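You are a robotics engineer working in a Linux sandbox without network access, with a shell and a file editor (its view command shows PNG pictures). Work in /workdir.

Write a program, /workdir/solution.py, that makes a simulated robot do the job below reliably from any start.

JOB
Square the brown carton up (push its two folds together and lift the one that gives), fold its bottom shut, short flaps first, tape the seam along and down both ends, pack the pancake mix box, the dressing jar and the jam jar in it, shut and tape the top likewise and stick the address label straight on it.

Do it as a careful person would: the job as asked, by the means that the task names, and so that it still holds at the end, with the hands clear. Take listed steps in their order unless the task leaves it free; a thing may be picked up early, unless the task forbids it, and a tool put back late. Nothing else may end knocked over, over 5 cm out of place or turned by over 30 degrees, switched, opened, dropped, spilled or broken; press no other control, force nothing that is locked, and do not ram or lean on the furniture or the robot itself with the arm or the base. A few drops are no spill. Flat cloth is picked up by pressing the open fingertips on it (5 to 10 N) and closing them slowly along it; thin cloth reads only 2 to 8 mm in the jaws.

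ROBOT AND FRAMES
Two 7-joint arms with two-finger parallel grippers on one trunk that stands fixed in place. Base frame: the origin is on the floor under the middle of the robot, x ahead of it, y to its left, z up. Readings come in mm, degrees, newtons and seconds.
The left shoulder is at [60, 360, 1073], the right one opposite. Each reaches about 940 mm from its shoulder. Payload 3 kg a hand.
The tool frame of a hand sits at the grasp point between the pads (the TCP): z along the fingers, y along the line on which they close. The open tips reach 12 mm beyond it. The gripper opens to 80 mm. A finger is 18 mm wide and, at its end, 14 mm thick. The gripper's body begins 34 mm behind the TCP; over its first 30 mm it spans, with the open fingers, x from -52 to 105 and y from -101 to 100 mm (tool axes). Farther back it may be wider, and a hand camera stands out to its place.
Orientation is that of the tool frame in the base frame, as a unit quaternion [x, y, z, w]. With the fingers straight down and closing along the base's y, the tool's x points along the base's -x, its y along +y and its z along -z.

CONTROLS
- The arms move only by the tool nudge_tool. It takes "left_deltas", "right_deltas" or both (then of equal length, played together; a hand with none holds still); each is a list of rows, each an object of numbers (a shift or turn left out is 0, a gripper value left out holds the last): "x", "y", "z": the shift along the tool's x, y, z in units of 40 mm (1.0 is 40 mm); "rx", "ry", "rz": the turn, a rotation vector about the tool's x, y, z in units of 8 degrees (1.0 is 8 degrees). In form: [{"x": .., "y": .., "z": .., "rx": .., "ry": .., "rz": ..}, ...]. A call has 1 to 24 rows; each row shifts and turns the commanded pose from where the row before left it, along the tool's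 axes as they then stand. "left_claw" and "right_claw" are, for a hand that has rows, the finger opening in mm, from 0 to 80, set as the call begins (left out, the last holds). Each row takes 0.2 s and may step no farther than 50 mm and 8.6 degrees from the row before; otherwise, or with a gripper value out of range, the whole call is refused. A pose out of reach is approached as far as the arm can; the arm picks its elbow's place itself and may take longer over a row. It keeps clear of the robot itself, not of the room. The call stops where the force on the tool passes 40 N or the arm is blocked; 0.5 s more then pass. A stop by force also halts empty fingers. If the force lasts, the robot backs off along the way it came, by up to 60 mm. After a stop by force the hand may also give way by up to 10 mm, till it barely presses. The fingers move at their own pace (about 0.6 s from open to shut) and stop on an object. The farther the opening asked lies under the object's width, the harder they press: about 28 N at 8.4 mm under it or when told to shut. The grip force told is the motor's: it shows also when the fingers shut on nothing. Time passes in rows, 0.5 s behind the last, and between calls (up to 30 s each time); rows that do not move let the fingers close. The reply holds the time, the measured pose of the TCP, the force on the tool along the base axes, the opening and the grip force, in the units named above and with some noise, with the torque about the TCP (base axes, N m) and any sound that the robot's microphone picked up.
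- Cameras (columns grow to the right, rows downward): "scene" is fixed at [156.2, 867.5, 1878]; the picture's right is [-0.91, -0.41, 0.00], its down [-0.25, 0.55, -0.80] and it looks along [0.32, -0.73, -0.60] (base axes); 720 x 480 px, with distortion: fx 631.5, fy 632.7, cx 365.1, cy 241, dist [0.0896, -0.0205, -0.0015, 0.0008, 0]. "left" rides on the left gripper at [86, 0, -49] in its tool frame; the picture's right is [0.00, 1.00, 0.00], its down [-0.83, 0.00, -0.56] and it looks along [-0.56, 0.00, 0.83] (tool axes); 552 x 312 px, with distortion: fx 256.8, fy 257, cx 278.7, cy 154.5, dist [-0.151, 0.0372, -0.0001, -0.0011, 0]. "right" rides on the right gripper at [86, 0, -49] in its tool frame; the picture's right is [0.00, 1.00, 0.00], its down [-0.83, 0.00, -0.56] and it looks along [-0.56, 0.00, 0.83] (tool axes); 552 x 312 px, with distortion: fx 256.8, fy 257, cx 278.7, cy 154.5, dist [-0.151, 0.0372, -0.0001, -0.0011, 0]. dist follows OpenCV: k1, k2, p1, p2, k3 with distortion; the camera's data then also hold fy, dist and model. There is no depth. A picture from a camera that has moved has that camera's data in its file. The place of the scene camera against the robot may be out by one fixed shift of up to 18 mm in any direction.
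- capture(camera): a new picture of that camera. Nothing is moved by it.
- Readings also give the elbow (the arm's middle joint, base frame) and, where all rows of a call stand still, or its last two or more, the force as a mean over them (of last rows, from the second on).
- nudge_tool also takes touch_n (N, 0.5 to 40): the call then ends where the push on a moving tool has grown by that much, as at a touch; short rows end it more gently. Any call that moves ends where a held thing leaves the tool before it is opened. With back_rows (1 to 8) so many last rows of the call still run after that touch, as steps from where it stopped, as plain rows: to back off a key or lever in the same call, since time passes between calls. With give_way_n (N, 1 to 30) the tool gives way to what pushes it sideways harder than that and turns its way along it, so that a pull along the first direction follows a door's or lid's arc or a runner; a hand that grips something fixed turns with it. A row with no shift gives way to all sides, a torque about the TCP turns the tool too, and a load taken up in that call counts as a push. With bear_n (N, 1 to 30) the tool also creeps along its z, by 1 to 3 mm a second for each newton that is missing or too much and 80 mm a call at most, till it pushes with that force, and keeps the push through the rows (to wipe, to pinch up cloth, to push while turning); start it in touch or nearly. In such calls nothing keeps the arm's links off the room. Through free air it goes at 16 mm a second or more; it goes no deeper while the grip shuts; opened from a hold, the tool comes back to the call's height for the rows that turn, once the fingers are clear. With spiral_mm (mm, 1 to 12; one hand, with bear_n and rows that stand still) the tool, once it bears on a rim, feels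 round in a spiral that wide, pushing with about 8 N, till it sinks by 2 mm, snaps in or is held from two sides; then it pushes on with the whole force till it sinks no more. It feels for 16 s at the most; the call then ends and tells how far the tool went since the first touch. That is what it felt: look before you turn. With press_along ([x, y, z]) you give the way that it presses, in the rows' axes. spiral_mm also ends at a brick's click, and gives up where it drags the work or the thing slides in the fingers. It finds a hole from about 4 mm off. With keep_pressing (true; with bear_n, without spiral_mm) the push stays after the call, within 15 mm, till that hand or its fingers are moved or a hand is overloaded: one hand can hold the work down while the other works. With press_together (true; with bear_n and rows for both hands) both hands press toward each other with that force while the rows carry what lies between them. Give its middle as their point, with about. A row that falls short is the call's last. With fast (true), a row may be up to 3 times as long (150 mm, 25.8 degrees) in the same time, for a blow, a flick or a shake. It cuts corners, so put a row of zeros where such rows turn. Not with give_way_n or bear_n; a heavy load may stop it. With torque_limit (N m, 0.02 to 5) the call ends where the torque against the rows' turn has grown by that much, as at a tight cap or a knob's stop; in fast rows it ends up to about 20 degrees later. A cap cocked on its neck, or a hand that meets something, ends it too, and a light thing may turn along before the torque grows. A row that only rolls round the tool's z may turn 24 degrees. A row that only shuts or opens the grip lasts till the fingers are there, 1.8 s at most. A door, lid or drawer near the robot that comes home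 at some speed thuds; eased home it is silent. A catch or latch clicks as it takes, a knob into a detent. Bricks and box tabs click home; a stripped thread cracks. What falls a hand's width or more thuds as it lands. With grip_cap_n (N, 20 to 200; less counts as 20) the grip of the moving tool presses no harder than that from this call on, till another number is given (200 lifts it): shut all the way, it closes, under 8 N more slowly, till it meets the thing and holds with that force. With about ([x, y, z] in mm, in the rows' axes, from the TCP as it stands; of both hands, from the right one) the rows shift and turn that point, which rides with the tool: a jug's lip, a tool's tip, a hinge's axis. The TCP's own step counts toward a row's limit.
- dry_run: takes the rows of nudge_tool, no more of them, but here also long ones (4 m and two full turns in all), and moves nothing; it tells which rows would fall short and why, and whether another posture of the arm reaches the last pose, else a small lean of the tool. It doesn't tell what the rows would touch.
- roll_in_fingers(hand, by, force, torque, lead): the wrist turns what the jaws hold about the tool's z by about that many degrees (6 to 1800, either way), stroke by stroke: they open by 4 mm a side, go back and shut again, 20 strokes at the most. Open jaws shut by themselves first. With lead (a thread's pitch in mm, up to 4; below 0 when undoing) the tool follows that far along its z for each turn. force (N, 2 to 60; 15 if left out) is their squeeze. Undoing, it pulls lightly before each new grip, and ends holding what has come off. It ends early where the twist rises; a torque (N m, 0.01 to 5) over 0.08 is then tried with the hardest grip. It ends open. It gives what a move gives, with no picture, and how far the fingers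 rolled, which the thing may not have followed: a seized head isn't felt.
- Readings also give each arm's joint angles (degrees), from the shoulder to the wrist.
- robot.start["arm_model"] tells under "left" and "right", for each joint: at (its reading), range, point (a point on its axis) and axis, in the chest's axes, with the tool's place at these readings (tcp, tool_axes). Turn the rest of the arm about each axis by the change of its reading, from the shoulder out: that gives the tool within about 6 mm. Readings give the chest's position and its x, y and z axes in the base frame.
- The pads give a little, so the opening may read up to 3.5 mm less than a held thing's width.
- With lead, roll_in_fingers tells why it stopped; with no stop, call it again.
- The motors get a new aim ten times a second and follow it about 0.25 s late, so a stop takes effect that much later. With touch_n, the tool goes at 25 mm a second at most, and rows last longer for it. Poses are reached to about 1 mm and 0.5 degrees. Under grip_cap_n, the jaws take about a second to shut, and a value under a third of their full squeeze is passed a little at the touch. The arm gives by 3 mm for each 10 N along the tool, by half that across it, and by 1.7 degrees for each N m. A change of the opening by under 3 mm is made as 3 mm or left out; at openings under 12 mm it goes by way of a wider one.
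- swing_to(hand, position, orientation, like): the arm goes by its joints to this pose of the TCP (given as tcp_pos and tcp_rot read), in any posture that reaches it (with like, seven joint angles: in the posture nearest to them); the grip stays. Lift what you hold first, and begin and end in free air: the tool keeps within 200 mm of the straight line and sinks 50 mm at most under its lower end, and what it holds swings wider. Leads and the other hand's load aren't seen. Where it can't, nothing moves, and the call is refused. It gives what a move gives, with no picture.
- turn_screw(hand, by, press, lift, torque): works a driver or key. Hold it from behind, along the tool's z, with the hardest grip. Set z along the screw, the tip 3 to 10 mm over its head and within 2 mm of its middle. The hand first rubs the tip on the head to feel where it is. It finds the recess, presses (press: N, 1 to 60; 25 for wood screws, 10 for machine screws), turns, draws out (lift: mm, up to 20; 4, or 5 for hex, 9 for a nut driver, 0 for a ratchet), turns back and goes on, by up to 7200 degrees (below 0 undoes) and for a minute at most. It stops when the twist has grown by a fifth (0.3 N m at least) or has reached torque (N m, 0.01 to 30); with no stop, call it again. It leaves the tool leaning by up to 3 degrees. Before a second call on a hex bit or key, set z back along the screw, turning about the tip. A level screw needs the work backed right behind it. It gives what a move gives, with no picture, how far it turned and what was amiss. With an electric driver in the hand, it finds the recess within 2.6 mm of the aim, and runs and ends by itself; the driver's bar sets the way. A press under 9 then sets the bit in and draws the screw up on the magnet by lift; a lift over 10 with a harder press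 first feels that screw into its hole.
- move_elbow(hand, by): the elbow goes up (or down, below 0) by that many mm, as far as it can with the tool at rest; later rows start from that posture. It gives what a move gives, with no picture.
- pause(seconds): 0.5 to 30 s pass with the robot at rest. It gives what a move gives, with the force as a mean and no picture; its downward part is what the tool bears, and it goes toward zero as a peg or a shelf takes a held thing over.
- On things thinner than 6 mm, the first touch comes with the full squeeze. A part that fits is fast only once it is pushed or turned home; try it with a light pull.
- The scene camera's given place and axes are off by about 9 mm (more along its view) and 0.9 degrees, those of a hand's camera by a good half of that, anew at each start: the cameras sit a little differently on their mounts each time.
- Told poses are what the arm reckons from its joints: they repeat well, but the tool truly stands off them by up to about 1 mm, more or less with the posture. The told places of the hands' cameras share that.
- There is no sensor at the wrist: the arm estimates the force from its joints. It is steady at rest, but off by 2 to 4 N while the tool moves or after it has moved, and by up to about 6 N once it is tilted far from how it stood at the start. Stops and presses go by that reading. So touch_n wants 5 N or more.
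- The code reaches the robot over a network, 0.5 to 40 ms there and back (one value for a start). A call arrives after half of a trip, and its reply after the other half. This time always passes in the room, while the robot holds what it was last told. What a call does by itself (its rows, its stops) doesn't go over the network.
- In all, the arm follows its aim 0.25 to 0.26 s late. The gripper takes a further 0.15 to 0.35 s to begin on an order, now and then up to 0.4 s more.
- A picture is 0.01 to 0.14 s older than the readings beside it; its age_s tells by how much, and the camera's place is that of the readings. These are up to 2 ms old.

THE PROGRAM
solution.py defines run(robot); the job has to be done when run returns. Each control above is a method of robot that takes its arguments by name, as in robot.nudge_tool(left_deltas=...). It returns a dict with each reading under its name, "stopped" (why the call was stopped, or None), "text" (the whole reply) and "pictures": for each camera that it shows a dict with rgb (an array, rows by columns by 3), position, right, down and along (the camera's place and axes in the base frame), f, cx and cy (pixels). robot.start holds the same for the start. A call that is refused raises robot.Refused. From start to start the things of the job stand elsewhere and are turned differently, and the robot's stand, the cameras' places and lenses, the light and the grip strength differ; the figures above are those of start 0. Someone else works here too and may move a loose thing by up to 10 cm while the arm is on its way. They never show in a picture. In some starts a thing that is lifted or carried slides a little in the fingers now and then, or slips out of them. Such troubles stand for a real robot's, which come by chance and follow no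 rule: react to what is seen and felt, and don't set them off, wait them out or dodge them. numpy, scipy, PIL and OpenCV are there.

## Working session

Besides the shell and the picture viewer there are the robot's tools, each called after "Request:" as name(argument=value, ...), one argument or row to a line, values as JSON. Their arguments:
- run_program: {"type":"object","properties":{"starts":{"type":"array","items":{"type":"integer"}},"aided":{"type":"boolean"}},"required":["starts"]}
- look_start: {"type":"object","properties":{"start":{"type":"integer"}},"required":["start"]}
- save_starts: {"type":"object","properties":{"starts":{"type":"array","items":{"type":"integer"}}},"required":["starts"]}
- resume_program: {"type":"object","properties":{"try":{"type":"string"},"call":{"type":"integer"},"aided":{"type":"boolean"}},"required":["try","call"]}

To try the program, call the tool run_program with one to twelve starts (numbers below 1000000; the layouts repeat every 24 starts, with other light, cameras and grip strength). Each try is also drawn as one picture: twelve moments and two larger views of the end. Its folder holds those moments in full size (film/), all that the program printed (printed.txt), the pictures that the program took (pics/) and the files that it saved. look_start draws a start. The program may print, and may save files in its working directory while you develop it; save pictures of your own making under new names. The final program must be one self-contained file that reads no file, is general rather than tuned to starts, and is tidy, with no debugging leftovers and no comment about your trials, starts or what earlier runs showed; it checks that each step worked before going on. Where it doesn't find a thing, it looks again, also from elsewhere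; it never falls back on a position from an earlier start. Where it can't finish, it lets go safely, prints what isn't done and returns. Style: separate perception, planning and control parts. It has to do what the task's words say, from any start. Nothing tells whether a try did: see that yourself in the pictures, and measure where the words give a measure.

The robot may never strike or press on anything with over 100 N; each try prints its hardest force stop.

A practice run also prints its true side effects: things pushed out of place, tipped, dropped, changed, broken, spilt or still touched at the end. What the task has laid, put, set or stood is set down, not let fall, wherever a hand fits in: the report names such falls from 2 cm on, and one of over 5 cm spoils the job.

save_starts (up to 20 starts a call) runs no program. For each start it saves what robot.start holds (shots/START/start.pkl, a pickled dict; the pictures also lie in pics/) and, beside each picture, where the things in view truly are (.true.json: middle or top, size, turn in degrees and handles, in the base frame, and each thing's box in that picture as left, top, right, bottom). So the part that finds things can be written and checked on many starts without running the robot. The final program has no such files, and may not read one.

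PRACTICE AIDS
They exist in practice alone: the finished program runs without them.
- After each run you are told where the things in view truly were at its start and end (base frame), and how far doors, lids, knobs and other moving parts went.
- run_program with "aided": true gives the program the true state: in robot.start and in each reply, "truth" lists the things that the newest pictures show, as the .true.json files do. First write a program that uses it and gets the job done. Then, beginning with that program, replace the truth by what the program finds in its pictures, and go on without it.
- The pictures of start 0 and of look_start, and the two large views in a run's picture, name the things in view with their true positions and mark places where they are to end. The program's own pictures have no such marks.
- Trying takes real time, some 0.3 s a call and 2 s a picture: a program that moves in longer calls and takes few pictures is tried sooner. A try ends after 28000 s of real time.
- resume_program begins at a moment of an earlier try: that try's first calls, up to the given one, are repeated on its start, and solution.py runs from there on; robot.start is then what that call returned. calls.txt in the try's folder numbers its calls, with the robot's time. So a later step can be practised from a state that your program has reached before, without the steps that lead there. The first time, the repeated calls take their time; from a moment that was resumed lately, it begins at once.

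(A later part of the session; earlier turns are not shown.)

Request:
run_program(
  starts=[0,1,2,3,5,7,8,9,12,14,16,17],
  aided=true,
)

```text
start 0: the simulator could not run this start; take another

start 1: the program ran to its end; ended at 1687 s after 895 calls; force stops 0; side effects: none; picture: runs/082_start1/film.png
truly, at the start (base frame, mm): brown carton middle [647.0, -283.0, 742.0], turned -81.0 degrees; pancake mix box middle [620.0, -51.0, 761.0], turned -74.0 degrees; brown carton inside top [603.0, -290.0, 818.0], turned -81.0 degrees; dressing jar middle [750.0, -15.0, 772.0], turned -46.0 degrees; jam jar middle [732.0, -99.0, 772.0], turned -108.0 degrees; address label middle [657.0, -616.0, 815.0], turned -76.0 degrees; brown carton front bottom flap middle [559.0, -297.0, 742.0], turned to 0.0 degrees (shut 90.0, open 0.0); brown carton left bottom flap middle [558.0, -267.0, 748.0], turned to 0.0 degrees (shut 90.0, open 0.0); brown carton back bottom flap middle [582.0, -445.0, 751.0], turned to 0.0 degrees (shut 90.0, open 0.0); brown carton right bottom flap middle [591.0, -474.0, 744.0], turned to -0.0 degrees (shut 90.0, open 0.0); brown carton left wall middle [642.0, -253.0, 748.0], turned to 2.0 degrees (shut 90.0, open 0.0); brown carton back wall middle [670.0, -431.0, 751.0], turned to 178.0 degrees (shut 90.0, open 0.0)
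truly, at the end (base frame, mm): brown carton middle [652.0, -286.0, 792.0], turned 178.0 degrees; pancake mix box middle [653.0, -209.0, 764.0], turned -91.0 degrees; brown carton inside top [654.0, -210.0, 748.0], turned 178.0 degrees; dressing jar middle [714.0, -209.0, 780.0], turned 20.0 degrees; jam jar middle [596.0, -208.0, 780.0], turned 98.0 degrees; address label middle [715.0, -204.0, 845.0], turned -13.0 degrees; label feeder middle [682.0, -609.0, 777.0], turned -76.0 degrees; brown carton right top flap middle [583.0, -206.0, 839.0], turned to 89.8 degrees (shut 90.0, open 0.0); brown carton front top flap middle [653.0, -248.0, 843.0], turned to 90.1 degrees (shut 90.0, open 0.0)
truly, parts that move: brown carton front bottom flap turns from 90 (shut) to 0 (open) degrees: 0 at the start, -2 to 90.3 on the way, 90 at the end; brown carton left bottom flap turns from 90 (shut) to 0 (open) degrees: 0 at the start, 0 to 110.2 on the way, 89.7 at the end; brown carton back bottom flap turns from 90 (shut) to 0 (open) degrees: 0 at the start, -1.4 to 90.3 on the way, 90 at the end; brown carton right bottom flap turns from 90 (shut) to 0 (open) degrees: -0 at the start, -0.2 to 111.3 on the way, 89.7 at the end; brown carton left wall turns from 90 (shut) to 0 (open) degrees: 2 at the start, 2 to 135 on the way, 87.9 at the end; brown carton back wall turns from 90 (shut) to 0 (open) degrees: 178 at the start, 45 to 178 on the way, 92.1 at the end; brown carton back top flap turns from 90 (shut) to 0 (open) degrees: 0 at the start, -98.5 to 90.3 on the way, 90 at the end; brown carton front top flap turns from 90 (shut) to 0 (open) degrees: 0 at the start, -97.9 to 90.3 on the way, 90.1 at the end
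FAIL the label is askew

start 2: the program ran to its end; ended at 1606 s after 828 calls; force stops 2, the hardest at 52 N; side effects: none; picture: runs/082_start2/film.png
truly, at the start (base frame, mm): brown carton middle [660.0, -272.0, 742.0], turned -73.0 degrees; pancake mix box middle [751.0, 20.0, 761.0], turned -179.0 degrees; brown carton inside top [618.0, -285.0, 818.0], turned -73.0 degrees; dressing jar middle [776.0, -77.0, 772.0], turned 52.0 degrees; jam jar middle [620.0, -77.0, 772.0], turned -162.0 degrees; address label middle [688.0, -606.0, 815.0], turned -81.0 degrees; brown carton left bottom flap middle [570.0, -268.0, 748.0], turned to 0.0 degrees (shut 90.0, open 0.0); brown carton front bottom flap middle [575.0, -297.0, 742.0], turned to 0.0 degrees (shut 90.0, open 0.0); brown carton back bottom flap middle [618.0, -441.0, 751.0], turned to 0.0 degrees (shut 90.0, open 0.0); brown carton right bottom flap middle [631.0, -469.0, 744.0], turned to -0.0 degrees (shut 90.0, open 0.0); brown carton left wall middle [652.0, -243.0, 748.0], turned to 2.0 degrees (shut 90.0, open 0.0); brown carton back wall middle [703.0, -416.0, 751.0], turned to 178.0 degrees (shut 90.0, open 0.0); brown carton left top flap middle [733.0, -219.0, 748.0], turned to 0.0 degrees (shut 90.0, open 0.0); brown carton front top flap middle [745.0, -247.0, 742.0], turned to 0.0 degrees (shut 90.0, open 0.0); brown carton back top flap middle [788.0, -390.0, 751.0], turned to 0.0 degrees (shut 90.0, open 0.0); label feeder middle [713.0, -602.0, 777.0], turned -81.0 degrees
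truly, at the end (base frame, mm): brown carton middle [646.0, -283.0, 792.0], turned 177.0 degrees; pancake mix box middle [650.0, -206.0, 764.0], turned -92.0 degrees; brown carton inside top [650.0, -206.0, 748.0], turned 177.0 degrees; dressing jar middle [707.0, -209.0, 780.0], turned -18.0 degrees; jam jar middle [591.0, -206.0, 780.0], turned 6.0 degrees; address label middle [688.0, -606.0, 815.0], turned -81.0 degrees; brown carton front top flap middle [647.0, -262.0, 875.0], turned to 34.2 degrees (shut 90.0, open 0.0); brown carton right top flap middle [580.0, -202.0, 841.0], turned to 86.8 degrees (shut 90.0, open 0.0); label feeder middle [713.0, -602.0, 777.0], turned -81.0 degrees
truly, parts that move: brown carton left bottom flap turns from 90 (shut) to 0 (open) degrees: 0 at the start, 0 to 105.8 on the way, 89.7 at the end; brown carton front bottom flap turns from 90 (shut) to 0 (open) degrees: 0 at the start, -0.8 to 90.3 on the way, 90 at the end; brown carton back bottom flap turns from 90 (shut) to 0 (open) degrees: 0 at the start, -1.9 to 90.3 on the way, 90 at the end; brown carton right bottom flap turns from 90 (shut) to 0 (open) degrees: -0 at the start, -0.1 to 108.2 on the way, 89.7 at the end; brown carton left wall turns from 90 (shut) to 0 (open) degrees: 2 at the start, 2 to 135 on the way, 88.9 at the end; brown carton back wall turns from 90 (shut) to 0 (open) degrees: 178 at the start, 45 to 178 on the way, 91.1 at the end; brown carton left top flap turns from 90 (shut) to 0 (open) degrees: 0 at the start, -1.8 to 109.7 on the way, 86.6 at the end; brown carton front top flap turns from 90 (shut) to 0 (open) degrees: 0 at the start, -98 to 90.3 on the way, 34.2 at the end
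FAIL stopped in row 6 (left hand): the force on the tool passed its limit at 46 N (the readings are from after the stop); the commanded pose is now the measured one

start 3: the program ran to its end; ended at 1763 s after 890 calls; force stops 0; side effects: none; picture: runs/082_start3/film.png
truly, at the start (base frame, mm): pancake mix box middle [639.0, 30.0, 761.0], turned 61.0 degrees; brown carton inside top [621.0, -228.0, 818.0], turned -91.0 degrees; dressing jar middle [672.0, -77.0, 772.0], turned 80.0 degrees; jam jar middle [811.0, -58.0, 772.0], turned 18.0 degrees; address label middle [715.0, -578.0, 815.0], turned -97.0 degrees; brown carton back bottom flap middle [574.0, -377.0, 751.0], turned to 0.0 degrees (shut 90.0, open 0.0); brown carton right bottom flap middle [578.0, -407.0, 744.0], turned to -0.0 degrees (shut 90.0, open 0.0); brown carton right wall middle [663.0, -408.0, 744.0], turned to 2.0 degrees (shut 90.0, open 0.0); brown carton back wall middle [663.0, -378.0, 751.0], turned to 178.0 degrees (shut 90.0, open 0.0); label feeder middle [741.0, -581.0, 777.0], turned -97.0 degrees; brown carton front bottom flap middle [576.0, -227.0, 742.0], turned to 0.0 degrees (shut 90.0, open 0.0); brown carton right top flap middle [748.0, -409.0, 744.0], turned to -0.0 degrees (shut 90.0, open 0.0); brown carton back top flap middle [752.0, -379.0, 751.0], turned to 0.0 degrees (shut 90.0, open 0.0); brown carton left bottom flap middle [581.0, -197.0, 748.0], turned to 0.0 degrees (shut 90.0, open 0.0)
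truly, at the end (base frame, mm): brown carton middle [647.0, -288.0, 792.0], turned -180.0 degrees; pancake mix box middle [643.0, -212.0, 764.0], turned -90.0 degrees; dressing jar middle [699.0, -210.0, 780.0], turned 143.0 degrees; jam jar middle [585.0, -211.0, 780.0], turned 105.0 degrees; address label middle [649.0, -250.0, 845.0], turned -90.0 degrees; brown carton right top flap middle [575.0, -210.0, 839.0], turned to 89.8 degrees (shut 90.0, open 0.0); brown carton front top flap middle [647.0, -250.0, 843.0], turned to 90.1 degrees (shut 90.0, open 0.0); brown carton right wall middle [537.0, -211.0, 792.0], turned to 87.7 degrees (shut 90.0, open 0.0)
truly, parts that move: brown carton back bottom flap turns from 90 (shut) to 0 (open) degrees: 0 at the start, -1.2 to 90.3 on the way, 90 at the end; brown carton right bottom flap turns from 90 (shut) to 0 (open) degrees: -0 at the start, -0 to 110.3 on the way, 89.7 at the end; brown carton right wall turns from 90 (shut) to 0 (open) degrees: 2 at the start, 2 to 135 on the way, 87.7 at the end; brown carton back wall turns from 90 (shut) to 0 (open) degrees: 178 at the start, 45 to 178 on the way, 92.3 at the end; brown carton front bottom flap turns from 90 (shut) to 0 (open) degrees: 0 at the start, -1.6 to 90.3 on the way, 90 at the end; brown carton right top flap turns from 90 (shut) to 0 (open) degrees: -0 at the start, -0 to 108.4 on the way, 89.8 at the end; brown carton back top flap turns from 90 (shut) to 0 (open) degrees: 0 at the start, -96.7 to 90.3 on the way, 90.1 at the end; brown carton left bottom flap turns from 90 (shut) to 0 (open) degrees: 0 at the start, 0 to 110.6 on the way, 89.7 at the end
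DONE 1763

start 5: the program ran to its end; ended at 410 s after 152 calls; force stops 0; side effects: none; picture: runs/082_start5/film.png
truly, at the start (base frame, mm): brown carton middle [681.0, -242.0, 742.0], turned -102.0 degrees; pancake mix box middle [648.0, -35.0, 761.0], turned 104.0 degrees; brown carton inside top [637.0, -233.0, 818.0], turned -102.0 degrees; dressing jar middle [801.0, -81.0, 772.0], turned 121.0 degrees; jam jar middle [775.0, 87.0, 772.0], turned 156.0 degrees; address label middle [646.0, -572.0, 815.0], turned -94.0 degrees; brown carton back bottom flap middle [563.0, -371.0, 751.0], turned to 0.0 degrees (shut 90.0, open 0.0); brown carton right bottom flap middle [561.0, -401.0, 744.0], turned to -0.0 degrees (shut 90.0, open 0.0); brown carton front bottom flap middle [594.0, -224.0, 742.0], turned to 0.0 degrees (shut 90.0, open 0.0); brown carton back wall middle [650.0, -389.0, 751.0], turned to 178.0 degrees (shut 90.0, open 0.0); brown carton left bottom flap middle [604.0, -196.0, 748.0], turned to 0.0 degrees (shut 90.0, open 0.0); brown carton left wall middle [687.0, -213.0, 748.0], turned to 2.0 degrees (shut 90.0, open 0.0); label feeder middle [672.0, -574.0, 777.0], turned -94.0 degrees; brown carton back top flap middle [737.0, -407.0, 751.0], turned to 0.0 degrees (shut 90.0, open 0.0)
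truly, at the end (base frame, mm): brown carton middle [639.0, -291.0, 866.0], turned 0.0 degrees; pancake mix box middle [604.0, 65.0, 761.0], turned 74.0 degrees; brown carton inside top [639.0, -214.0, 911.0], turned 0.0 degrees; dressing jar middle [737.0, 20.0, 772.0], turned 121.0 degrees; jam jar middle [775.0, 87.0, 772.0], turned 156.0 degrees; address label middle [646.0, -572.0, 815.0], turned -94.0 degrees; brown carton front bottom flap middle [639.0, -291.0, 955.0], turned to 0.1 degrees (shut 90.0, open 0.0); brown carton left bottom flap middle [537.0, -214.0, 951.0], turned to 0.0 degrees (shut 90.0, open 0.0); brown carton left wall middle [537.0, -214.0, 866.0], turned to 86.5 degrees (shut 90.0, open 0.0); label feeder middle [672.0, -574.0, 777.0], turned -94.0 degrees; brown carton front top flap middle [639.0, -291.0, 778.0], turned to 0.6 degrees (shut 90.0, open 0.0)
truly, parts that move: brown carton back bottom flap turns from 90 (shut) to 0 (open) degrees: 0 at the start, -1.9 to 0.3 on the way, 0.2 at the end; brown carton right bottom flap turns from 90 (shut) to 0 (open) degrees: -0 at the start, -0 to -0 on the way, -0 at the end; brown carton front bottom flap turns from 90 (shut) to 0 (open) degrees: 0 at the start, 0 to 0.1 on the way, 0.1 at the end; brown carton back wall turns from 90 (shut) to 0 (open) degrees: 178 at the start, 45 to 178 on the way, 93.5 at the end; brown carton left bottom flap turns from 90 (shut) to 0 (open) degrees: 0 at the start, 0 to 0 on the way, 0 at the end; brown carton left wall turns from 90 (shut) to 0 (open) degrees: 2 at the start, 2 to 135 on the way, 86.5 at the end; brown carton back top flap turns from 90 (shut) to 0 (open) degrees: 0 at the start, 0 to 0 on the way, -0 at the end; brown carton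 left top flap turns from 90 (shut) to 0 (open) degrees: 0 at the start, 0 to 0 on the way, 0 at the end
FAIL there is no room to take the tape gun

start 7: the program ran to its end; ended at 476 s after 219 calls; force stops 0; side effects: none; picture: runs/082_start7/film.png
truly, at the start (base frame, mm): brown carton middle [707.0, -255.0, 742.0], turned -90.0 degrees; pancake mix box middle [638.0, 47.0, 761.0], turned -108.0 degrees; brown carton inside top [662.0, -255.0, 818.0], turned -90.0 degrees; dressing jar middle [617.0, -99.0, 772.0], turned -44.0 degrees; jam jar middle [784.0, 63.0, 772.0], turned 93.0 degrees; address label middle [687.0, -615.0, 815.0], turned -90.0 degrees; brown carton back bottom flap middle [618.0, -405.0, 751.0], turned to 0.0 degrees (shut 90.0, open 0.0); brown carton right bottom flap middle [622.0, -435.0, 744.0], turned to -0.0 degrees (shut 90.0, open 0.0); brown carton back wall middle [707.0, -405.0, 751.0], turned to 178.0 degrees (shut 90.0, open 0.0); brown carton front bottom flap middle [618.0, -255.0, 742.0], turned to 0.0 degrees (shut 90.0, open 0.0); brown carton left bottom flap middle [622.0, -225.0, 748.0], turned to 0.0 degrees (shut 90.0, open 0.0); brown carton left wall middle [707.0, -225.0, 748.0], turned to 2.0 degrees (shut 90.0, open 0.0); brown carton back top flap middle [796.0, -405.0, 751.0], turned to 0.0 degrees (shut 90.0, open 0.0); label feeder middle [713.0, -615.0, 777.0], turned -90.0 degrees; brown carton front top flap middle [796.0, -255.0, 742.0], turned to 0.0 degrees (shut 90.0, open 0.0); brown carton left top flap middle [792.0, -225.0, 748.0], turned to 0.0 degrees (shut 90.0, open 0.0)
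truly, at the end (base frame, mm): brown carton middle [626.0, -282.0, 866.0], turned -3.0 degrees; pancake mix box middle [603.0, 65.0, 761.0], turned -108.0 degrees; brown carton inside top [629.0, -205.0, 911.0], turned -3.0 degrees; dressing jar middle [753.0, -9.0, 772.0], turned -44.0 degrees; jam jar middle [784.0, 63.0, 772.0], turned 93.0 degrees; address label middle [687.0, -615.0, 815.0], turned -90.0 degrees; red tape gun middle [834.0, -480.0, 769.0], turned 97.0 degrees; brown carton front bottom flap middle [627.0, -251.0, 940.0], turned to 52.5 degrees (shut 90.0, open 0.0); label feeder middle [713.0, -615.0, 777.0], turned -90.0 degrees; brown carton right bottom flap middle [700.0, -207.0, 914.0], turned to 88.4 degrees (shut 90.0, open 0.0); brown carton right wall middle [738.0, -210.0, 866.0], turned to 88.2 degrees (shut 90.0, open 0.0); brown carton back bottom flap middle [636.0, -159.0, 940.0], turned to 52.6 degrees (shut 90.0, open 0.0); brown carton front top flap middle [626.0, -282.0, 778.0], turned to -0.4 degrees (shut 90.0, open 0.0); brown carton left bottom flap middle [563.0, -203.0, 914.0], turned to 88.4 degrees (shut 90.0, open 0.0); brown carton right top flap middle [738.0, -210.0, 782.0], turned to -0.0 degrees (shut 90.0, open 0.0)
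truly, parts that move: brown carton back bottom flap turns from 90 (shut) to 0 (open) degrees: 0 at the start, -1.3 to 90.3 on the way, 52.6 at the end; brown carton right bottom flap turns from 90 (shut) to 0 (open) degrees: -0 at the start, -0 to 110 on the way, 88.4 at the end; brown carton back wall turns from 90 (shut) to 0 (open) degrees: 178 at the start, 45 to 178 on the way, 91.8 at the end; brown carton front bottom flap turns from 90 (shut) to 0 (open) degrees: 0 at the start, -0.4 to 90.3 on the way, 52.5 at the end; brown carton left bottom flap turns from 90 (shut) to 0 (open) degrees: 0 at the start, 0 to 107.8 on the way, 88.4 at the end; brown carton left wall turns from 90 (shut) to 0 (open) degrees: 2 at the start, 2 to 135 on the way, 88.2 at the end; brown carton back top flap turns from 90 (shut) to 0 (open) degrees: 0 at the start, -0.2 to 9.7 on the way, 8.1 at the end; brown carton front top flap turns from 90 (shut) to 0 (open) degrees: 0 at the start, -7.3 to 1.1 on the way, -0.4 at the end
rn step()
  File "solution.py", line 2552, in closed
    close(); ends(job)
    ~~~~~^^
  File "solution.py", line 2218, in close
    self.tape()
    ~~~~~~~~~^^
  File "solution.py", line 2355, in tape
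    self.take_gun()
    ~~~~~~~~~~~~~^^
  File "solution.py", line 2311, in take_gun
    self.body.go('right', grip.raised(100), step=20)
    ~~~~~~~~~~~~^^^^^^^^^^^^^^^^^^^^^^^^^^^^^^^^^^^^
  File "solution.py", line 1695, in go
    return self.move({hand: path}, claws=None if claw is None else {hand: claw}, **options)
           ~~~~~~~~~^^^^^^^^^^^^^^^^^^^^^^^^^^^^^^^^^^^^^^^^^^^^^^^^^^^^^^^^^^^^^^^^^^^^^^^
  File "solution.py", line 2539, in moved
    try: return move(paths, **k)
                ~~~~^^^^^^^^^^^^
  File "solution.py", line 1691, in move
    raise Trouble(reply['stopped'] or 'the %s hand fell short' % short[0])
<run_path>.Trouble: stopped in row 5 (right hand): the held thing left the tool; the commanded pose is now the measured one

During handling of the above exception, another exception occurred:

Traceback (most recent call last):
  File "solution.py", line 2524, in steps
    try: complaint = job.attempt(step)
                     ~~~~~~~~~~~^^^^^^
  File "solution.py", line 1858, in attempt
    self.let_go()
    ~~~~~~~~~~~^^
  File "solution.py", line 1988, in let_go
    possible(lambda: self.park(hand))
    ~~~~~~~~^^^^^^^^^^^^^^^^^^^^^^^^^
  File "solution.py", line 1821, in possible
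    action()
    ~~~~~~^^
  File "solution.py", line 1988, in <lambda>
    possible(lambda: self.park(hand))
                     ~~~~~~~~~^^^^^^
  File "solution.py", line 1939, in park
    expect(self.mover.park(hand), 'the %s hand finds no way back' % hand)
           ~~~~~~~~~~~~~~~^^^^^^
  File "solution.py", line 1768, in park
    freer = self.routes(hand).escape()
  File "solution.py", line 1016, in escape
    trail, margin = self.arm.follow(self.q, between(self.start, goal, 4), 4)
                    ~~~~~~~~~~~~~~~^^^^^^^^^^^^^^^^^^^^^^^^^^^^^^^^^^^^^^^^^
  File "solution.py", line 883, in follow
    return trail, np.where(lost, -99, self.margin(trail[first:]).min(axis=0))
                                      ~~~~~~~~~~~~~~~~~~~~~~~~~~~~~~^^^^^^^^
ValueError: zero-size array to reduction operation minimum which has no identity

start 8: the program ran to its end; ended at 990 s after 578 calls; force stops 0; side effects: none; picture: runs/082_start8/film.png
truly, at the start (base frame, mm): brown carton middle [707.0, -255.0, 742.0], turned -90.0 degrees; pancake mix box middle [601.0, -49.0, 761.0], turned 147.0 degrees; brown carton inside top [662.0, -255.0, 818.0], turned -90.0 degrees; dressing jar middle [758.0, -20.0, 772.0], turned -17.0 degrees; jam jar middle [836.0, 36.0, 772.0], turned 50.0 degrees; address label middle [687.0, -615.0, 815.0], turned -90.0 degrees; brown carton back bottom flap middle [618.0, -405.0, 751.0], turned to 0.0 degrees (shut 90.0, open 0.0); brown carton right bottom flap middle [622.0, -435.0, 744.0], turned to -0.0 degrees (shut 90.0, open 0.0); brown carton left bottom flap middle [622.0, -225.0, 748.0], turned to 0.0 degrees (shut 90.0, open 0.0); brown carton left wall middle [707.0, -225.0, 748.0], turned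 to 2.0 degrees (shut 90.0, open 0.0); brown carton back wall middle [707.0, -405.0, 751.0], turned to 178.0 degrees (shut 90.0, open 0.0); brown carton right wall middle [707.0, -435.0, 744.0], turned to 2.0 degrees (shut 90.0, open 0.0); brown carton front bottom flap middle [618.0, -255.0, 742.0], turned to 0.0 degrees (shut 90.0, open 0.0); label feeder middle [713.0, -615.0, 777.0], turned -90.0 degrees; brown carton left top flap middle [792.0, -225.0, 748.0], turned to 0.0 degrees (shut 90.0, open 0.0); leaflet middle [971.0, -120.0, 885.0], turned -90.0 degrees
truly, at the end (base frame, mm): brown carton middle [654.0, -275.0, 866.0], turned 6.0 degrees; pancake mix box middle [588.0, 37.0, 761.0], turned 87.0 degrees; brown carton inside top [646.0, -199.0, 911.0], turned 6.0 degrees; dressing jar middle [758.0, -20.0, 772.0], turned -17.0 degrees; jam jar middle [836.0, 36.0, 772.0], turned 50.0 degrees; address label middle [687.0, -615.0, 815.0], turned -90.0 degrees; brown carton left bottom flap middle [581.0, -207.0, 913.0], turned to 90.0 degrees (shut 90.0, open 0.0); brown carton front bottom flap middle [650.0, -237.0, 917.0], turned to 90.2 degrees (shut 90.0, open 0.0); brown carton left wall middle [543.0, -209.0, 866.0], turned to 87.8 degrees (shut 90.0, open 0.0); label feeder middle [713.0, -615.0, 777.0], turned -90.0 degrees
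truly, parts that move: brown carton back bottom flap turns from 90 (shut) to 0 (open) degrees: 0 at the start, -1.7 to 90.3 on the way, 90.3 at the end; brown carton right bottom flap turns from 90 (shut) to 0 (open) degrees: -0 at the start, -0 to 109.7 on the way, 90 at the end; brown carton left bottom flap turns from 90 (shut) to 0 (open) degrees: 0 at the start, 0 to 109.2 on the way, 90 at the end; brown carton left wall turns from 90 (shut) to 0 (open) degrees: 2 at the start, 2 to 135 on the way, 87.8 at the end; brown carton back wall turns from 90 (shut) to 0 (open) degrees: 178 at the start, 45 to 178 on the way, 92.2 at the end; brown carton right wall turns from 90 (shut) to 0 (open) degrees: 2 at the start, 2 to 135 on the way, 87.8 at the end; brown carton front bottom flap turns from 90 (shut) to 0 (open) degrees: 0 at the start, -0.6 to 90.3 on the way, 90.2 at the end; brown carton left top flap turns from 90 (shut) to 0 (open) degrees: 0 at the start, 0 to 0 on the way, 0 at the end
FAIL the tape has not stuck all along the seam and down both ends

start 9: the program ran to its end; ended at 1805 s after 909 calls; force stops 0; side effects: none; picture: runs/082_start9/film.png
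truly, at the start (base frame, mm): brown carton middle [707.0, -255.0, 742.0], turned -90.0 degrees; pancake mix box middle [657.0, -83.0, 761.0], turned -139.0 degrees; brown carton inside top [662.0, -255.0, 818.0], turned -90.0 degrees; dressing jar middle [826.0, 21.0, 772.0], turned 108.0 degrees; jam jar middle [693.0, 88.0, 772.0], turned 3.0 degrees; address label middle [687.0, -615.0, 815.0], turned -90.0 degrees; brown carton left bottom flap middle [622.0, -225.0, 748.0], turned to 0.0 degrees (shut 90.0, open 0.0); brown carton back bottom flap middle [618.0, -405.0, 751.0], turned to 0.0 degrees (shut 90.0, open 0.0); brown carton front bottom flap middle [618.0, -255.0, 742.0], turned to 0.0 degrees (shut 90.0, open 0.0); brown carton left wall middle [707.0, -225.0, 748.0], turned to 2.0 degrees (shut 90.0, open 0.0); brown carton right bottom flap middle [622.0, -435.0, 744.0], turned to -0.0 degrees (shut 90.0, open 0.0); brown carton left top flap middle [792.0, -225.0, 748.0], turned to 0.0 degrees (shut 90.0, open 0.0); brown carton back wall middle [707.0, -405.0, 751.0], turned to 178.0 degrees (shut 90.0, open 0.0); brown carton right wall middle [707.0, -435.0, 744.0], turned to 2.0 degrees (shut 90.0, open 0.0)
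truly, at the end (base frame, mm): brown carton middle [647.0, -288.0, 792.0], turned 177.0 degrees; dressing jar middle [706.0, -215.0, 780.0], turned 169.0 degrees; jam jar middle [589.0, -210.0, 780.0], turned 147.0 degrees; address label middle [654.0, -247.0, 845.0], turned -93.0 degrees; brown carton front top flap middle [649.0, -250.0, 843.0], turned to 90.1 degrees (shut 90.0, open 0.0); brown carton right top flap middle [580.0, -207.0, 839.0], turned to 89.8 degrees (shut 90.0, open 0.0); label feeder middle [713.0, -615.0, 777.0], turned -90.0 degrees
truly, parts that move: brown carton left bottom flap turns from 90 (shut) to 0 (open) degrees: 0 at the start, 0 to 106.6 on the way, 89.7 at the end; brown carton back bottom flap turns from 90 (shut) to 0 (open) degrees: 0 at the start, -2.2 to 90.3 on the way, 90 at the end; brown carton front bottom flap turns from 90 (shut) to 0 (open) degrees: 0 at the start, -1.8 to 90.3 on the way, 90 at the end; brown carton left wall turns from 90 (shut) to 0 (open) degrees: 2 at the start, 2 to 134.9 on the way, 88.3 at the end; brown carton right bottom flap turns from 90 (shut) to 0 (open) degrees: -0 at the start, -0 to 108.5 on the way, 89.7 at the end; brown carton left top flap turns from 90 (shut) to 0 (open) degrees: 0 at the start, -1.9 to 109.7 on the way, 89.8 at the end; brown carton back wall turns from 90 (shut) to 0 (open) degrees: 178 at the start, 45.1 to 178 on the way, 91.7 at the end; brown carton right wall turns from 90 (shut) to 0 (open) degrees: 2 at the start, 2 to 134.9 on the way, 88.3 at the end
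DONE 1805

start 12: the program ran to its end; ended at 1025 s after 510 calls; force stops 0; side effects: none; picture: runs/082_start12/film.png
truly, at the start (base frame, mm): brown carton middle [659.0, -230.0, 742.0], turned -91.0 degrees; pancake mix box middle [613.0, -52.0, 761.0], turned 0.0 degrees; brown carton inside top [614.0, -229.0, 818.0], turned -91.0 degrees; dressing jar middle [806.0, -34.0, 772.0], turned 122.0 degrees; jam jar middle [630.0, 37.0, 772.0], turned -76.0 degrees; address label middle [688.0, -590.0, 815.0], turned -88.0 degrees; brown carton back bottom flap middle [569.0, -379.0, 751.0], turned to 0.0 degrees (shut 90.0, open 0.0); brown carton back wall middle [657.0, -380.0, 751.0], turned to 178.0 degrees (shut 90.0, open 0.0); brown carton front bottom flap middle [570.0, -229.0, 742.0], turned to 0.0 degrees (shut 90.0, open 0.0); brown carton left bottom flap middle [574.0, -199.0, 748.0], turned to 0.0 degrees (shut 90.0, open 0.0); brown carton left wall middle [659.0, -200.0, 748.0], turned to 2.0 degrees (shut 90.0, open 0.0); brown carton back top flap middle [746.0, -381.0, 751.0], turned to 0.0 degrees (shut 90.0, open 0.0); label feeder middle [714.0, -589.0, 777.0], turned -88.0 degrees; brown carton front top flap middle [748.0, -231.0, 742.0], turned to 0.0 degrees (shut 90.0, open 0.0); brown carton left top flap middle [744.0, -201.0, 748.0], turned to 0.0 degrees (shut 90.0, open 0.0)
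truly, at the end (base frame, mm): brown carton middle [654.0, -292.0, 792.0], turned -180.0 degrees; pancake mix box middle [653.0, -216.0, 764.0], turned 91.0 degrees; brown carton inside top [654.0, -216.0, 748.0], turned -180.0 degrees; dressing jar middle [806.0, -34.0, 772.0], turned 122.0 degrees; jam jar middle [814.0, -459.0, 772.0], turned -75.0 degrees; address label middle [688.0, -590.0, 815.0], turned -88.0 degrees; brown carton back top flap middle [647.0, -104.0, 858.0], turned to -67.0 degrees (shut 90.0, open 0.0); brown carton left top flap middle [758.0, -215.0, 877.0], turned to -0.8 degrees (shut 90.0, open 0.0); brown carton back wall middle [647.0, -139.0, 792.0], turned to 92.3 degrees (shut 90.0, open 0.0); leaflet middle [964.0, -108.0, 885.0], turned -88.0 degrees; brown carton left wall middle [757.0, -215.0, 792.0], turned to 87.7 degrees (shut 90.0, open 0.0); brown carton right top flap middle [544.0, -216.0, 877.0], turned to 0.0 degrees (shut 90.0, open 0.0); brown carton left bottom flap middle [719.0, -217.0, 745.0], turned to 89.7 degrees (shut 90.0, open 0.0); brown carton back bottom flap middle [648.0, -177.0, 742.0], turned to 90.0 degrees (shut 90.0, open 0.0); brown carton front top flap middle [654.0, -328.0, 857.0], turned to -68.7 degrees (shut 90.0, open 0.0); brown carton right wall middle [544.0, -216.0, 792.0], turned to 87.7 degrees (shut 90.0, open 0.0)
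truly, parts that move: brown carton back bottom flap turns from 90 (shut) to 0 (open) degrees: 0 at the start, -1.8 to 90.3 on the way, 90 at the end; brown carton back wall turns from 90 (shut) to 0 (open) degrees: 178 at the start, 45.1 to 178 on the way, 92.3 at the end; brown carton front bottom flap turns from 90 (shut) to 0 (open) degrees: 0 at the start, -0.5 to 90.3 on the way, 90 at the end; brown carton left bottom flap turns from 90 (shut) to 0 (open) degrees: 0 at the start, 0 to 108.4 on the way, 89.7 at the end; brown carton left wall turns from 90 (shut) to 0 (open) degrees: 2 at the start, 2 to 134.9 on the way, 87.7 at the end; brown carton back top flap turns from 90 (shut) to 0 (open) degrees: 0 at the start, -96.6 to 9.2 on the way, -67 at the end; brown carton front top flap turns from 90 (shut) to 0 (open) degrees: 0 at the start, -98.3 to 1.9 on the way, -68.7 at the end; brown carton left top flap turns from 90 (shut) to 0 (open) degrees: 0 at the start, -0.8 to 0 on the way, -0.8 at the end
):
  File "solution.py", line 1854, in attempt
    return step()
  File "solution.py", line 2044, in pack
    self.carry(name, lambda: planner.packing(name))
    ~~~~~~~~~~^^^^^^^^^^^^^^^^^^^^^^^^^^^^^^^^^^^^^
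  File "solution.py", line 2000, in carry
    hand, path, change = self.approach(name, plan, 76)
                         ~~~~~~~~~~~~~^^^^^^^^^^^^^^^^
  File "solution.py", line 1906, in approach
    (hand, path), before = plan(), places[name]
                           ~~~~^^
  File "solution.py", line 2044, in <lambda>
    self.carry(name, lambda: planner.packing(name))
                             ~~~~~~~~~~~~~~~^^^^^^
  File "solution.py", line 1581, in packing
    return 'right', self.best(paths(), name, CARTON, opening=70)
                    ~~~~~~~~~^^^^^^^^^^^^^^^^^^^^^^^^^^^^^^^^^^^
  File "solution.py", line 1398, in best
    raise Trouble('the %s hand cannot reach there' % hand)
<run_path>.Trouble: the right hand cannot reach there

During handling of the above exception, another exception occurred:

Traceback (most recent call last):
  File "solution.py", line 2524, in steps
    try: complaint = job.attempt(step)
                     ~~~~~~~~~~~^^^^^^
  File "solution.py", line 1858, in attempt
    self.let_go()
    ~~~~~~~~~~~^^
  File "solution.py", line 1988, in let_go
    possible(lambda: self.park(hand))
    ~~~~~~~~^^^^^^^^^^^^^^^^^^^^^^^^^
  File "solution.py", line 1821, in possible
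    action()
    ~~~~~~^^
  File "solution.py", line 1988, in <lambda>
    possible(lambda: self.park(hand))
                     ~~~~~~~~~^^^^^^
  File "solution.py", line 1939, in park
    expect(self.mover.park(hand), 'the %s hand finds no way back' % hand)
           ~~~~~~~~~~~~~~~^^^^^^
  File "solution.py", line 1768, in park
    freer = self.routes(hand).escape()
  File "solution.py", line 1016, in escape
    trail, margin = self.arm.follow(self.q, between(self.start, goal, 4), 4)
                    ~~~~~~~~~~~~~~~^^^^^^^^^^^^^^^^^^^^^^^^^^^^^^^^^^^^^^^^^
  File "solution.py", line 883, in follow
    return trail, np.where(lost, -99, self.margin(trail[first:]).min(axis=0))
                                      ~~~~~~~~~~~~~~~~~~~~~~~~~~~~~~^^^^^^^^
ValueError: zero-size array to reduction operation minimum which has no identity

start 14: the simulator could not run this start; take another

start 16: the program ran to its end; ended at 99 s after 61 calls; force stops 0; side effects: none; picture: runs/082_start16/film.png
truly, at the start (base frame, mm): brown carton middle [679.0, -221.0, 742.0], turned -81.0 degrees; pancake mix box middle [802.0, -12.0, 761.0], turned 102.0 degrees; brown carton inside top [635.0, -228.0, 818.0], turned -81.0 degrees; dressing jar middle [611.0, 5.0, 772.0], turned -25.0 degrees; jam jar middle [703.0, -24.0, 772.0], turned 148.0 degrees; address label middle [651.0, -586.0, 815.0], turned -117.0 degrees; brown carton back bottom flap middle [615.0, -383.0, 751.0], turned to 0.0 degrees (shut 90.0, open 0.0); brown carton back wall middle [702.0, -369.0, 751.0], turned to 178.0 degrees (shut 90.0, open 0.0); brown carton front bottom flap middle [591.0, -235.0, 742.0], turned to 0.0 degrees (shut 90.0, open 0.0); brown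 carton left bottom flap middle [590.0, -205.0, 748.0], turned to 0.0 degrees (shut 90.0, open 0.0); label feeder middle [674.0, -598.0, 777.0], turned -117.0 degrees; brown carton left wall middle [674.0, -191.0, 748.0], turned to 2.0 degrees (shut 90.0, open 0.0); brown carton back top flap middle [790.0, -355.0, 751.0], turned to 0.0 degrees (shut 90.0, open 0.0); brown carton front top flap middle [767.0, -207.0, 742.0], turned to 0.0 degrees (shut 90.0, open 0.0); brown carton left top flap middle [758.0, -178.0, 748.0], turned to 0.0 degrees (shut 90.0, open 0.0)
truly, at the end (base frame, mm): brown carton middle [679.0, -221.0, 742.0], turned -81.0 degrees; pancake mix box middle [802.0, -12.0, 761.0], turned 102.0 degrees; brown carton inside top [635.0, -228.0, 818.0], turned -81.0 degrees; dressing jar middle [602.0, 66.0, 772.0], turned -25.0 degrees; jam jar middle [707.0, 65.0, 772.0], turned 148.0 degrees; address label middle [651.0, -586.0, 815.0], turned -117.0 degrees; label feeder middle [674.0, -598.0, 777.0], turned -117.0 degrees; brown carton back bottom flap middle [615.0, -383.0, 751.0], turned to 0.0 degrees (shut 90.0, open 0.0)
truly, parts that move: brown carton back bottom flap turns from 90 (shut) to 0 (open) degrees: 0 at the start, 0 to 0 on the way, 0 at the end; brown carton back wall turns from 90 (shut) to 0 (open) degrees: 178 at the start, 178 to 178 on the way, 178 at the end; brown carton front bottom flap turns from 90 (shut) to 0 (open) degrees: 0 at the start, 0 to 0 on the way, 0 at the end; brown carton left bottom flap turns from 90 (shut) to 0 (open) degrees: 0 at the start, 0 to 0 on the way, 0 at the end; brown carton left wall turns from 90 (shut) to 0 (open) degrees: 2 at the start, 2 to 2 on the way, 2 at the end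; brown carton back top flap turns from 90 (shut) to 0 (open) degrees: 0 at the start, 0 to 0 on the way, 0 at the end; brown carton front top flap turns from 90 (shut) to 0 (open) degrees: 0 at the start, 0 to 0 on the way, 0 at the end; brown carton left top flap turns from 90 (shut) to 0 (open) degrees: 0 at the start, 0 to 0 on the way, 0 at the end
FAIL the pancake mix box cannot be shifted

start 17: the simulator could not run this start; take another
```

```bash
cd /workdir; for s in 0 14 17; do ls runs/082_start$s 2>/dev/null | wc -l; tail -3 runs/082_start$s/log.txt 2>/dev/null | cut -c1-200; tail -2 runs/082_start$s/calls.txt 2>/dev/null | cut -c1-200; done; for s in 1 2 3 5 7 8 9 12 16; do echo "--- $s"; grep -E "TROUBLE|DONE|stopped|THUD|GLANCE|SHORT|NOTE" runs/082_start$s/log.txt | cut -c1-260; done
```

```text
75
   70 t1518 over [-0.3 -0.2 -0.6] [-1.8 -0.5  0. ] 0.3 rips 0 snaps 1 (array([-1.2, -7.4, 52.8]), 55)
   71 t1535 state [ 14. -34.   6. 147.   4.  67.  18.] [-74. -38.  98. 140. 119.  13.  14.]
  TROUBLE the robot refused: the controller broke the call off; the robot may have moved [('label', 2427), ('press_label', 2417), ('reach', 1756), ('travel', 1790), ('moved', 2539), ('asked', 2543), (
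76
   71 t1495 over [-0.6  0.  -1.1] [ 0.4 -1.6  0.2] 0.3 rips 0 snaps 1 (array([-0.7, -8.1, 57.3]), 55)
   72 t1512 state [-29. -46.  41. 145.  30.  75.  -7.] [-84. -26. 109. 132. 137.  -1. -10.]
  TROUBLE the robot refused: the controller broke the call off; the robot may have moved [('label', 2427), ('press_label', 2417), ('reach', 1756), ('travel', 1790), ('moved', 2539), ('asked', 2543), (
83
   77 t1579 r   labe 42/42 [ 714.4 -613.9] 0 err(1.4 1.1 -0.0)  
   78 t1584 r MISS  [ 714.4 -613.9] 0 err(1.4 1.1 -0.0)  
   79 t1604 over [-0.4 -0.9 -0.3] [-1.9 -0.5  0.4] 0.3 rips 0 snaps 1 (array([-0.2, -7.6, 61.2]), 55)
--- 1
  NOTE down 48
  NOTE sunk 2.32306254818018
  NOTE marks r(119,-48) r(119,-33) r(119,-14) r(117,2) rrrrr(-5,7) rrrr(-74,6) rr(-109,5) r(-119,-20) r(-118,-37)
  NOTE rips [4, 11, 2]
  NOTE cut (24, [])
    stopped stopped in row 1 (right hand): the held thing left the tool; the commanded pose is now the call 385 ('r', array([749.2, -11.1, 826.5]), array([-1.3,  0.9, -0.6]), 37.7, array([ 47.,  64., -29.,  61.,  14.,  60.,  89.]))
  TROUBLE stopped in row 1 (right hand): the held thing left the tool; the commanded pose is now the measured one [('moved', 2539)]
  NOTE sunk 5.947522511425133
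  NOTE marks r(120,-46) r(120,-37) r(119,-18) r(117,3) rr(65,13) rrrr(-3,13) rrrr(-72,13) r(-107,13) r(-119,-15) r(-119,-19) r(-119,-39)
  NOTE rips [4, 11, 3]
  NOTE cut (16, ['snap'])
  NOTE label (array([63.7,  9. ,  0. ]), 78.73550151811433)
  TROUBLE the label is askew [('label', 2432)]
  NOTE label (array([64.4,  8.7,  0. ]), 78.63828152186888)
  TROUBLE the label is askew [('label', 2432)]
  NOTE label (array([64.2,  8.9,  0. ]), 78.51351770363843)
  TROUBLE the label is askew [('label', 2432)]
--- 2
  NOTE down 48
    stopped stopped in row 5 (right hand): the held thing left the tool; the commanded pose is now the call 174 ('r', array([ 819. , -483.7,  871.8]), array([ 2.7, -0.9, -2.1]), 0.0, array([  -4.,   54.,   -8.,   65.,    7.,   61., -105.]))
  TROUBLE stopped in row 5 (right hand): the held thing left the tool; the commanded pose is now the measured one [('closed', 2552), ('close', 2218), ('tape', 2355), ('take_gun', 2311), ('moved', 2539)]
  NOTE sunk 5.501701539701546
  NOTE marks r(116,-43) r(116,-34) r(116,1) r(114,4) r(65,12) r(65,12) rrrr(-4,11) rrrr(-73,10) rr(-109,9) r(-118,1) r(-118,1) r(-119,-21) r(-118,-41)
  NOTE rips [4, 12, 4]
  NOTE cut (20, ['snap'])
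  NOTE sunk -8.834859927770253
  NOTE marks
  NOTE rips [0, 0, 0]
  NOTE cut (24, [])
  TROUBLE the tape is not cut [('closed', 2552), ('close', 2218), ('tape', 2368), ('cut_tape', 2350)]
    stopped stopped in row 6 (left hand): the force on the tool passed its limit at 52 N (the readings call 702 ('l', array([ 566.5, -205.2,  901.2]), array([1.3, 1.1, 1.5]), 25.3, array([ 96.,  59., -54.,  94.,  32.,  25.,  38.]))
  TROUBLE stopped in row 6 (left hand): the force on the tool passed its limit at 52 N (the readings are from after the stop); the commanded pose is now the measured one [('closed', 2552), ('close', 2212), ('hold_seam', 2205), ('press_along', 2131), ('moved', 
    stopped stopped in row 6 (left hand): the force on the tool passed its limit at 46 N (the readings call 716 ('l', array([ 566.9, -203.9,  900.7]), array([1.4, 2.6, 1.5]), 24.6, array([ 96.,  59., -54.,  94.,  32.,  26.,  39.]))
  TROUBLE stopped in row 6 (left hand): the force on the tool passed its limit at 46 N (the readings are from after the stop); the commanded pose is now the measured one [('closed', 2552), ('close', 2212), ('hold_seam', 2205), ('press_along', 2131), ('moved', 
FAIL stopped in row 6 (left hand): the force on the tool passed its limit at 46 N (the readings are from after the stop); the commanded pose is now the measured one
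--- 3
  NOTE down 48
    stopped stopped in row 3 (right hand): the held thing left the tool; the commanded pose is now the call 108 ('r', array([ 903.7, -552.8,  809. ]), array([-0.5,  0.4,  1.6]), 18.5, array([ -24.,   72.,   18.,   56.,  -31.,   23., -165.]))
  TROUBLE stopped in row 3 (right hand): the held thing left the tool; the commanded pose is now the measured one [('closed', 2552), ('close', 2209), ('stage_gun', 2302), ('slide_gun', 2289), ('moved', 2539)]
  NOTE sunk 3.156132532540244
  NOTE marks r(122,-46) r(122,-32) r(121,-12) r(120,4) r(68,10) rrrr(-2,8) rrr(-71,7) rr(-106,6) r(-117,-34) r(-116,-43)
  NOTE rips [4, 10, 2]
  NOTE cut (24, [])
  NOTE sunk 2.323813977151889
  NOTE marks r(121,-48) r(120,-40) r(120,-20) r(118,1) rr(64,10) rrrr(-4,10) rrrr(-72,11) r(-110,8) r(-117,-5) r(-117,-20) r(-117,-41)
  NOTE rips [4, 11, 3]
  NOTE cut (18, ['snap'])
  NOTE label (array([  5.1, -38.8,   0. ]), -0.08699978242755327)
DONE 1763
--- 5
  NOTE down 44
  TROUBLE there is no room to take the tape gun [('closed', 2552), ('close', 2209), ('stage_gun', 2302), ('gun_fetching', 1607)]
  TROUBLE there is no room to take the tape gun [('closed', 2552), ('close', 2209), ('stage_gun', 2302), ('gun_fetching', 1607)]
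  TROUBLE there is no room to take the tape gun [('closed', 2552), ('close', 2209), ('stage_gun', 2302), ('gun_fetching', 1607)]
--- 7
  NOTE down 48
    stopped stopped in row 5 (right hand): the held thing left the tool; the commanded pose is now the call 175 ('r', array([ 817.1, -500.6,  872.5]), array([-0.5,  0.7, -0.8]), 0.0, array([-40.,  68.,  54.,  61., -52.,  73., -81.]))
  TROUBLE stopped in row 5 (right hand): the held thing left the tool; the commanded pose is now the measured one [('closed', 2552), ('close', 2218), ('tape', 2355), ('take_gun', 2311), ('moved', 2539)]
    raise Trouble(reply['stopped'] or 'the %s hand fell short' % short[0])
<run_path>.Trouble: stopped in row 5 (right hand): the held thing left the tool; the commanded pose is now the measured one
--- 8
  NOTE down 44
  NOTE sunk -0.19038293258612793
  NOTE marks r(118,-33) r(118,-8) r(113,9) r(64,12) sr(-73,12) r(-107,12)
  NOTE rips [3, 3, 0]
  NOTE cut (18, ['snap'])
  TROUBLE the tape has not stuck all along the seam and down both ends [('closed', 2552), ('close', 2218), ('tape', 2374)]
  NOTE sunk 1.7231207170489045
  NOTE marks r(116,-48) r(116,-34) r(116,-10) r(114,4) rrrrr(-3,8) rrrr(-72,9) rr(-106,9) r(-115,-31)
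  NOTE rips [4, 11, 1]
  NOTE cut (20, ['snap'])
  TROUBLE the tape has not stuck all along the seam and down both ends [('closed', 2552), ('close', 2218), ('tape', 2374)]
  NOTE sunk 2.9069854884665007
  NOTE marks r(112,-45) r(113,-35) r(112,-11) r(111,3) rrrr(-5,5) rrrr(-73,6) rr(-107,7) r(-115,-39)
  NOTE rips [4, 10, 1]
  NOTE cut (22, ['snap'])
  TROUBLE the tape has not stuck all along the seam and down both ends [('closed', 2552), ('close', 2218), ('tape', 2374)]
--- 9
  NOTE down 52
  TROUBLE the pancake mix box is not in the fingers [('take', 1946)]
  NOTE sunk 6.963105806812447
  NOTE marks r(122,-44) r(121,-28) r(120,1) r(69,13) r(68,13) rrr(0,13) rrrr(-68,13) rr(-103,13) r(-116,-12) r(-115,-38)
  NOTE rips [3, 11, 2]
  NOTE cut (18, ['snap'])
  NOTE knob 18.9
  NOTE knob 18.6
  NOTE knob 18.6
  NOTE sunk 5.812573627127723
  NOTE marks r(118,-52) sr(118,-41) r(118,-29) r(118,-13) r(115,6) r(65,12) rrrr(-6,11) rrrr(-75,11) rr(-110,10) r(-121,-9) r(-122,-39) sr(-122,-55)
  NOTE rips [5, 11, 3]
  NOTE cut (20, ['snap'])
  NOTE label (array([  7.5, -35.5,   0. ]), 0.05248457303689761)
DONE 1805
--- 12
  NOTE down 44
  NOTE sunk 2.3702399346864436
  NOTE marks r(118,-53) r(117,-39) r(117,-20) r(113,2) rr(62,10) rrrr(-5,11) rrrr(-74,11) r(-111,8) r(-118,-6) r(-119,-21) r(-118,-41)
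  NOTE rips [4, 11, 3]
  NOTE cut (18, ['snap'])
  TROUBLE the right hand cannot reach there [('pack', 2044), ('carry', 2000), ('approach', 1906), ('<lambda>', 2044), ('packing', 1581), ('best', 1398)]
    SHORT ['right hand out of reach, approached as far as the arm can: row 8 (row 8: the arm is stretched; short by 10.0 mm and 0.0 degrees)'] [37.6, -35.2, -14.7, 146.9, -9.3, 67.5, 28.8] [19.8, 59.2, 13.2, 28.6, -11.2, 98.7, 2.3]
--- 16
  NOTE down 52
  TROUBLE the pancake mix box cannot be shifted [('square_up', 2093), ('make_room', 2057), ('clear', 2034), ('shift', 2025)]
  TROUBLE the pancake mix box cannot be shifted [('square_up', 2093), ('make_room', 2057), ('clear', 2034), ('shift', 2025)]
  TROUBLE the pancake mix box cannot be shifted [('square_up', 2093), ('make_room', 2057), ('clear', 2034), ('shift', 2025)]
```

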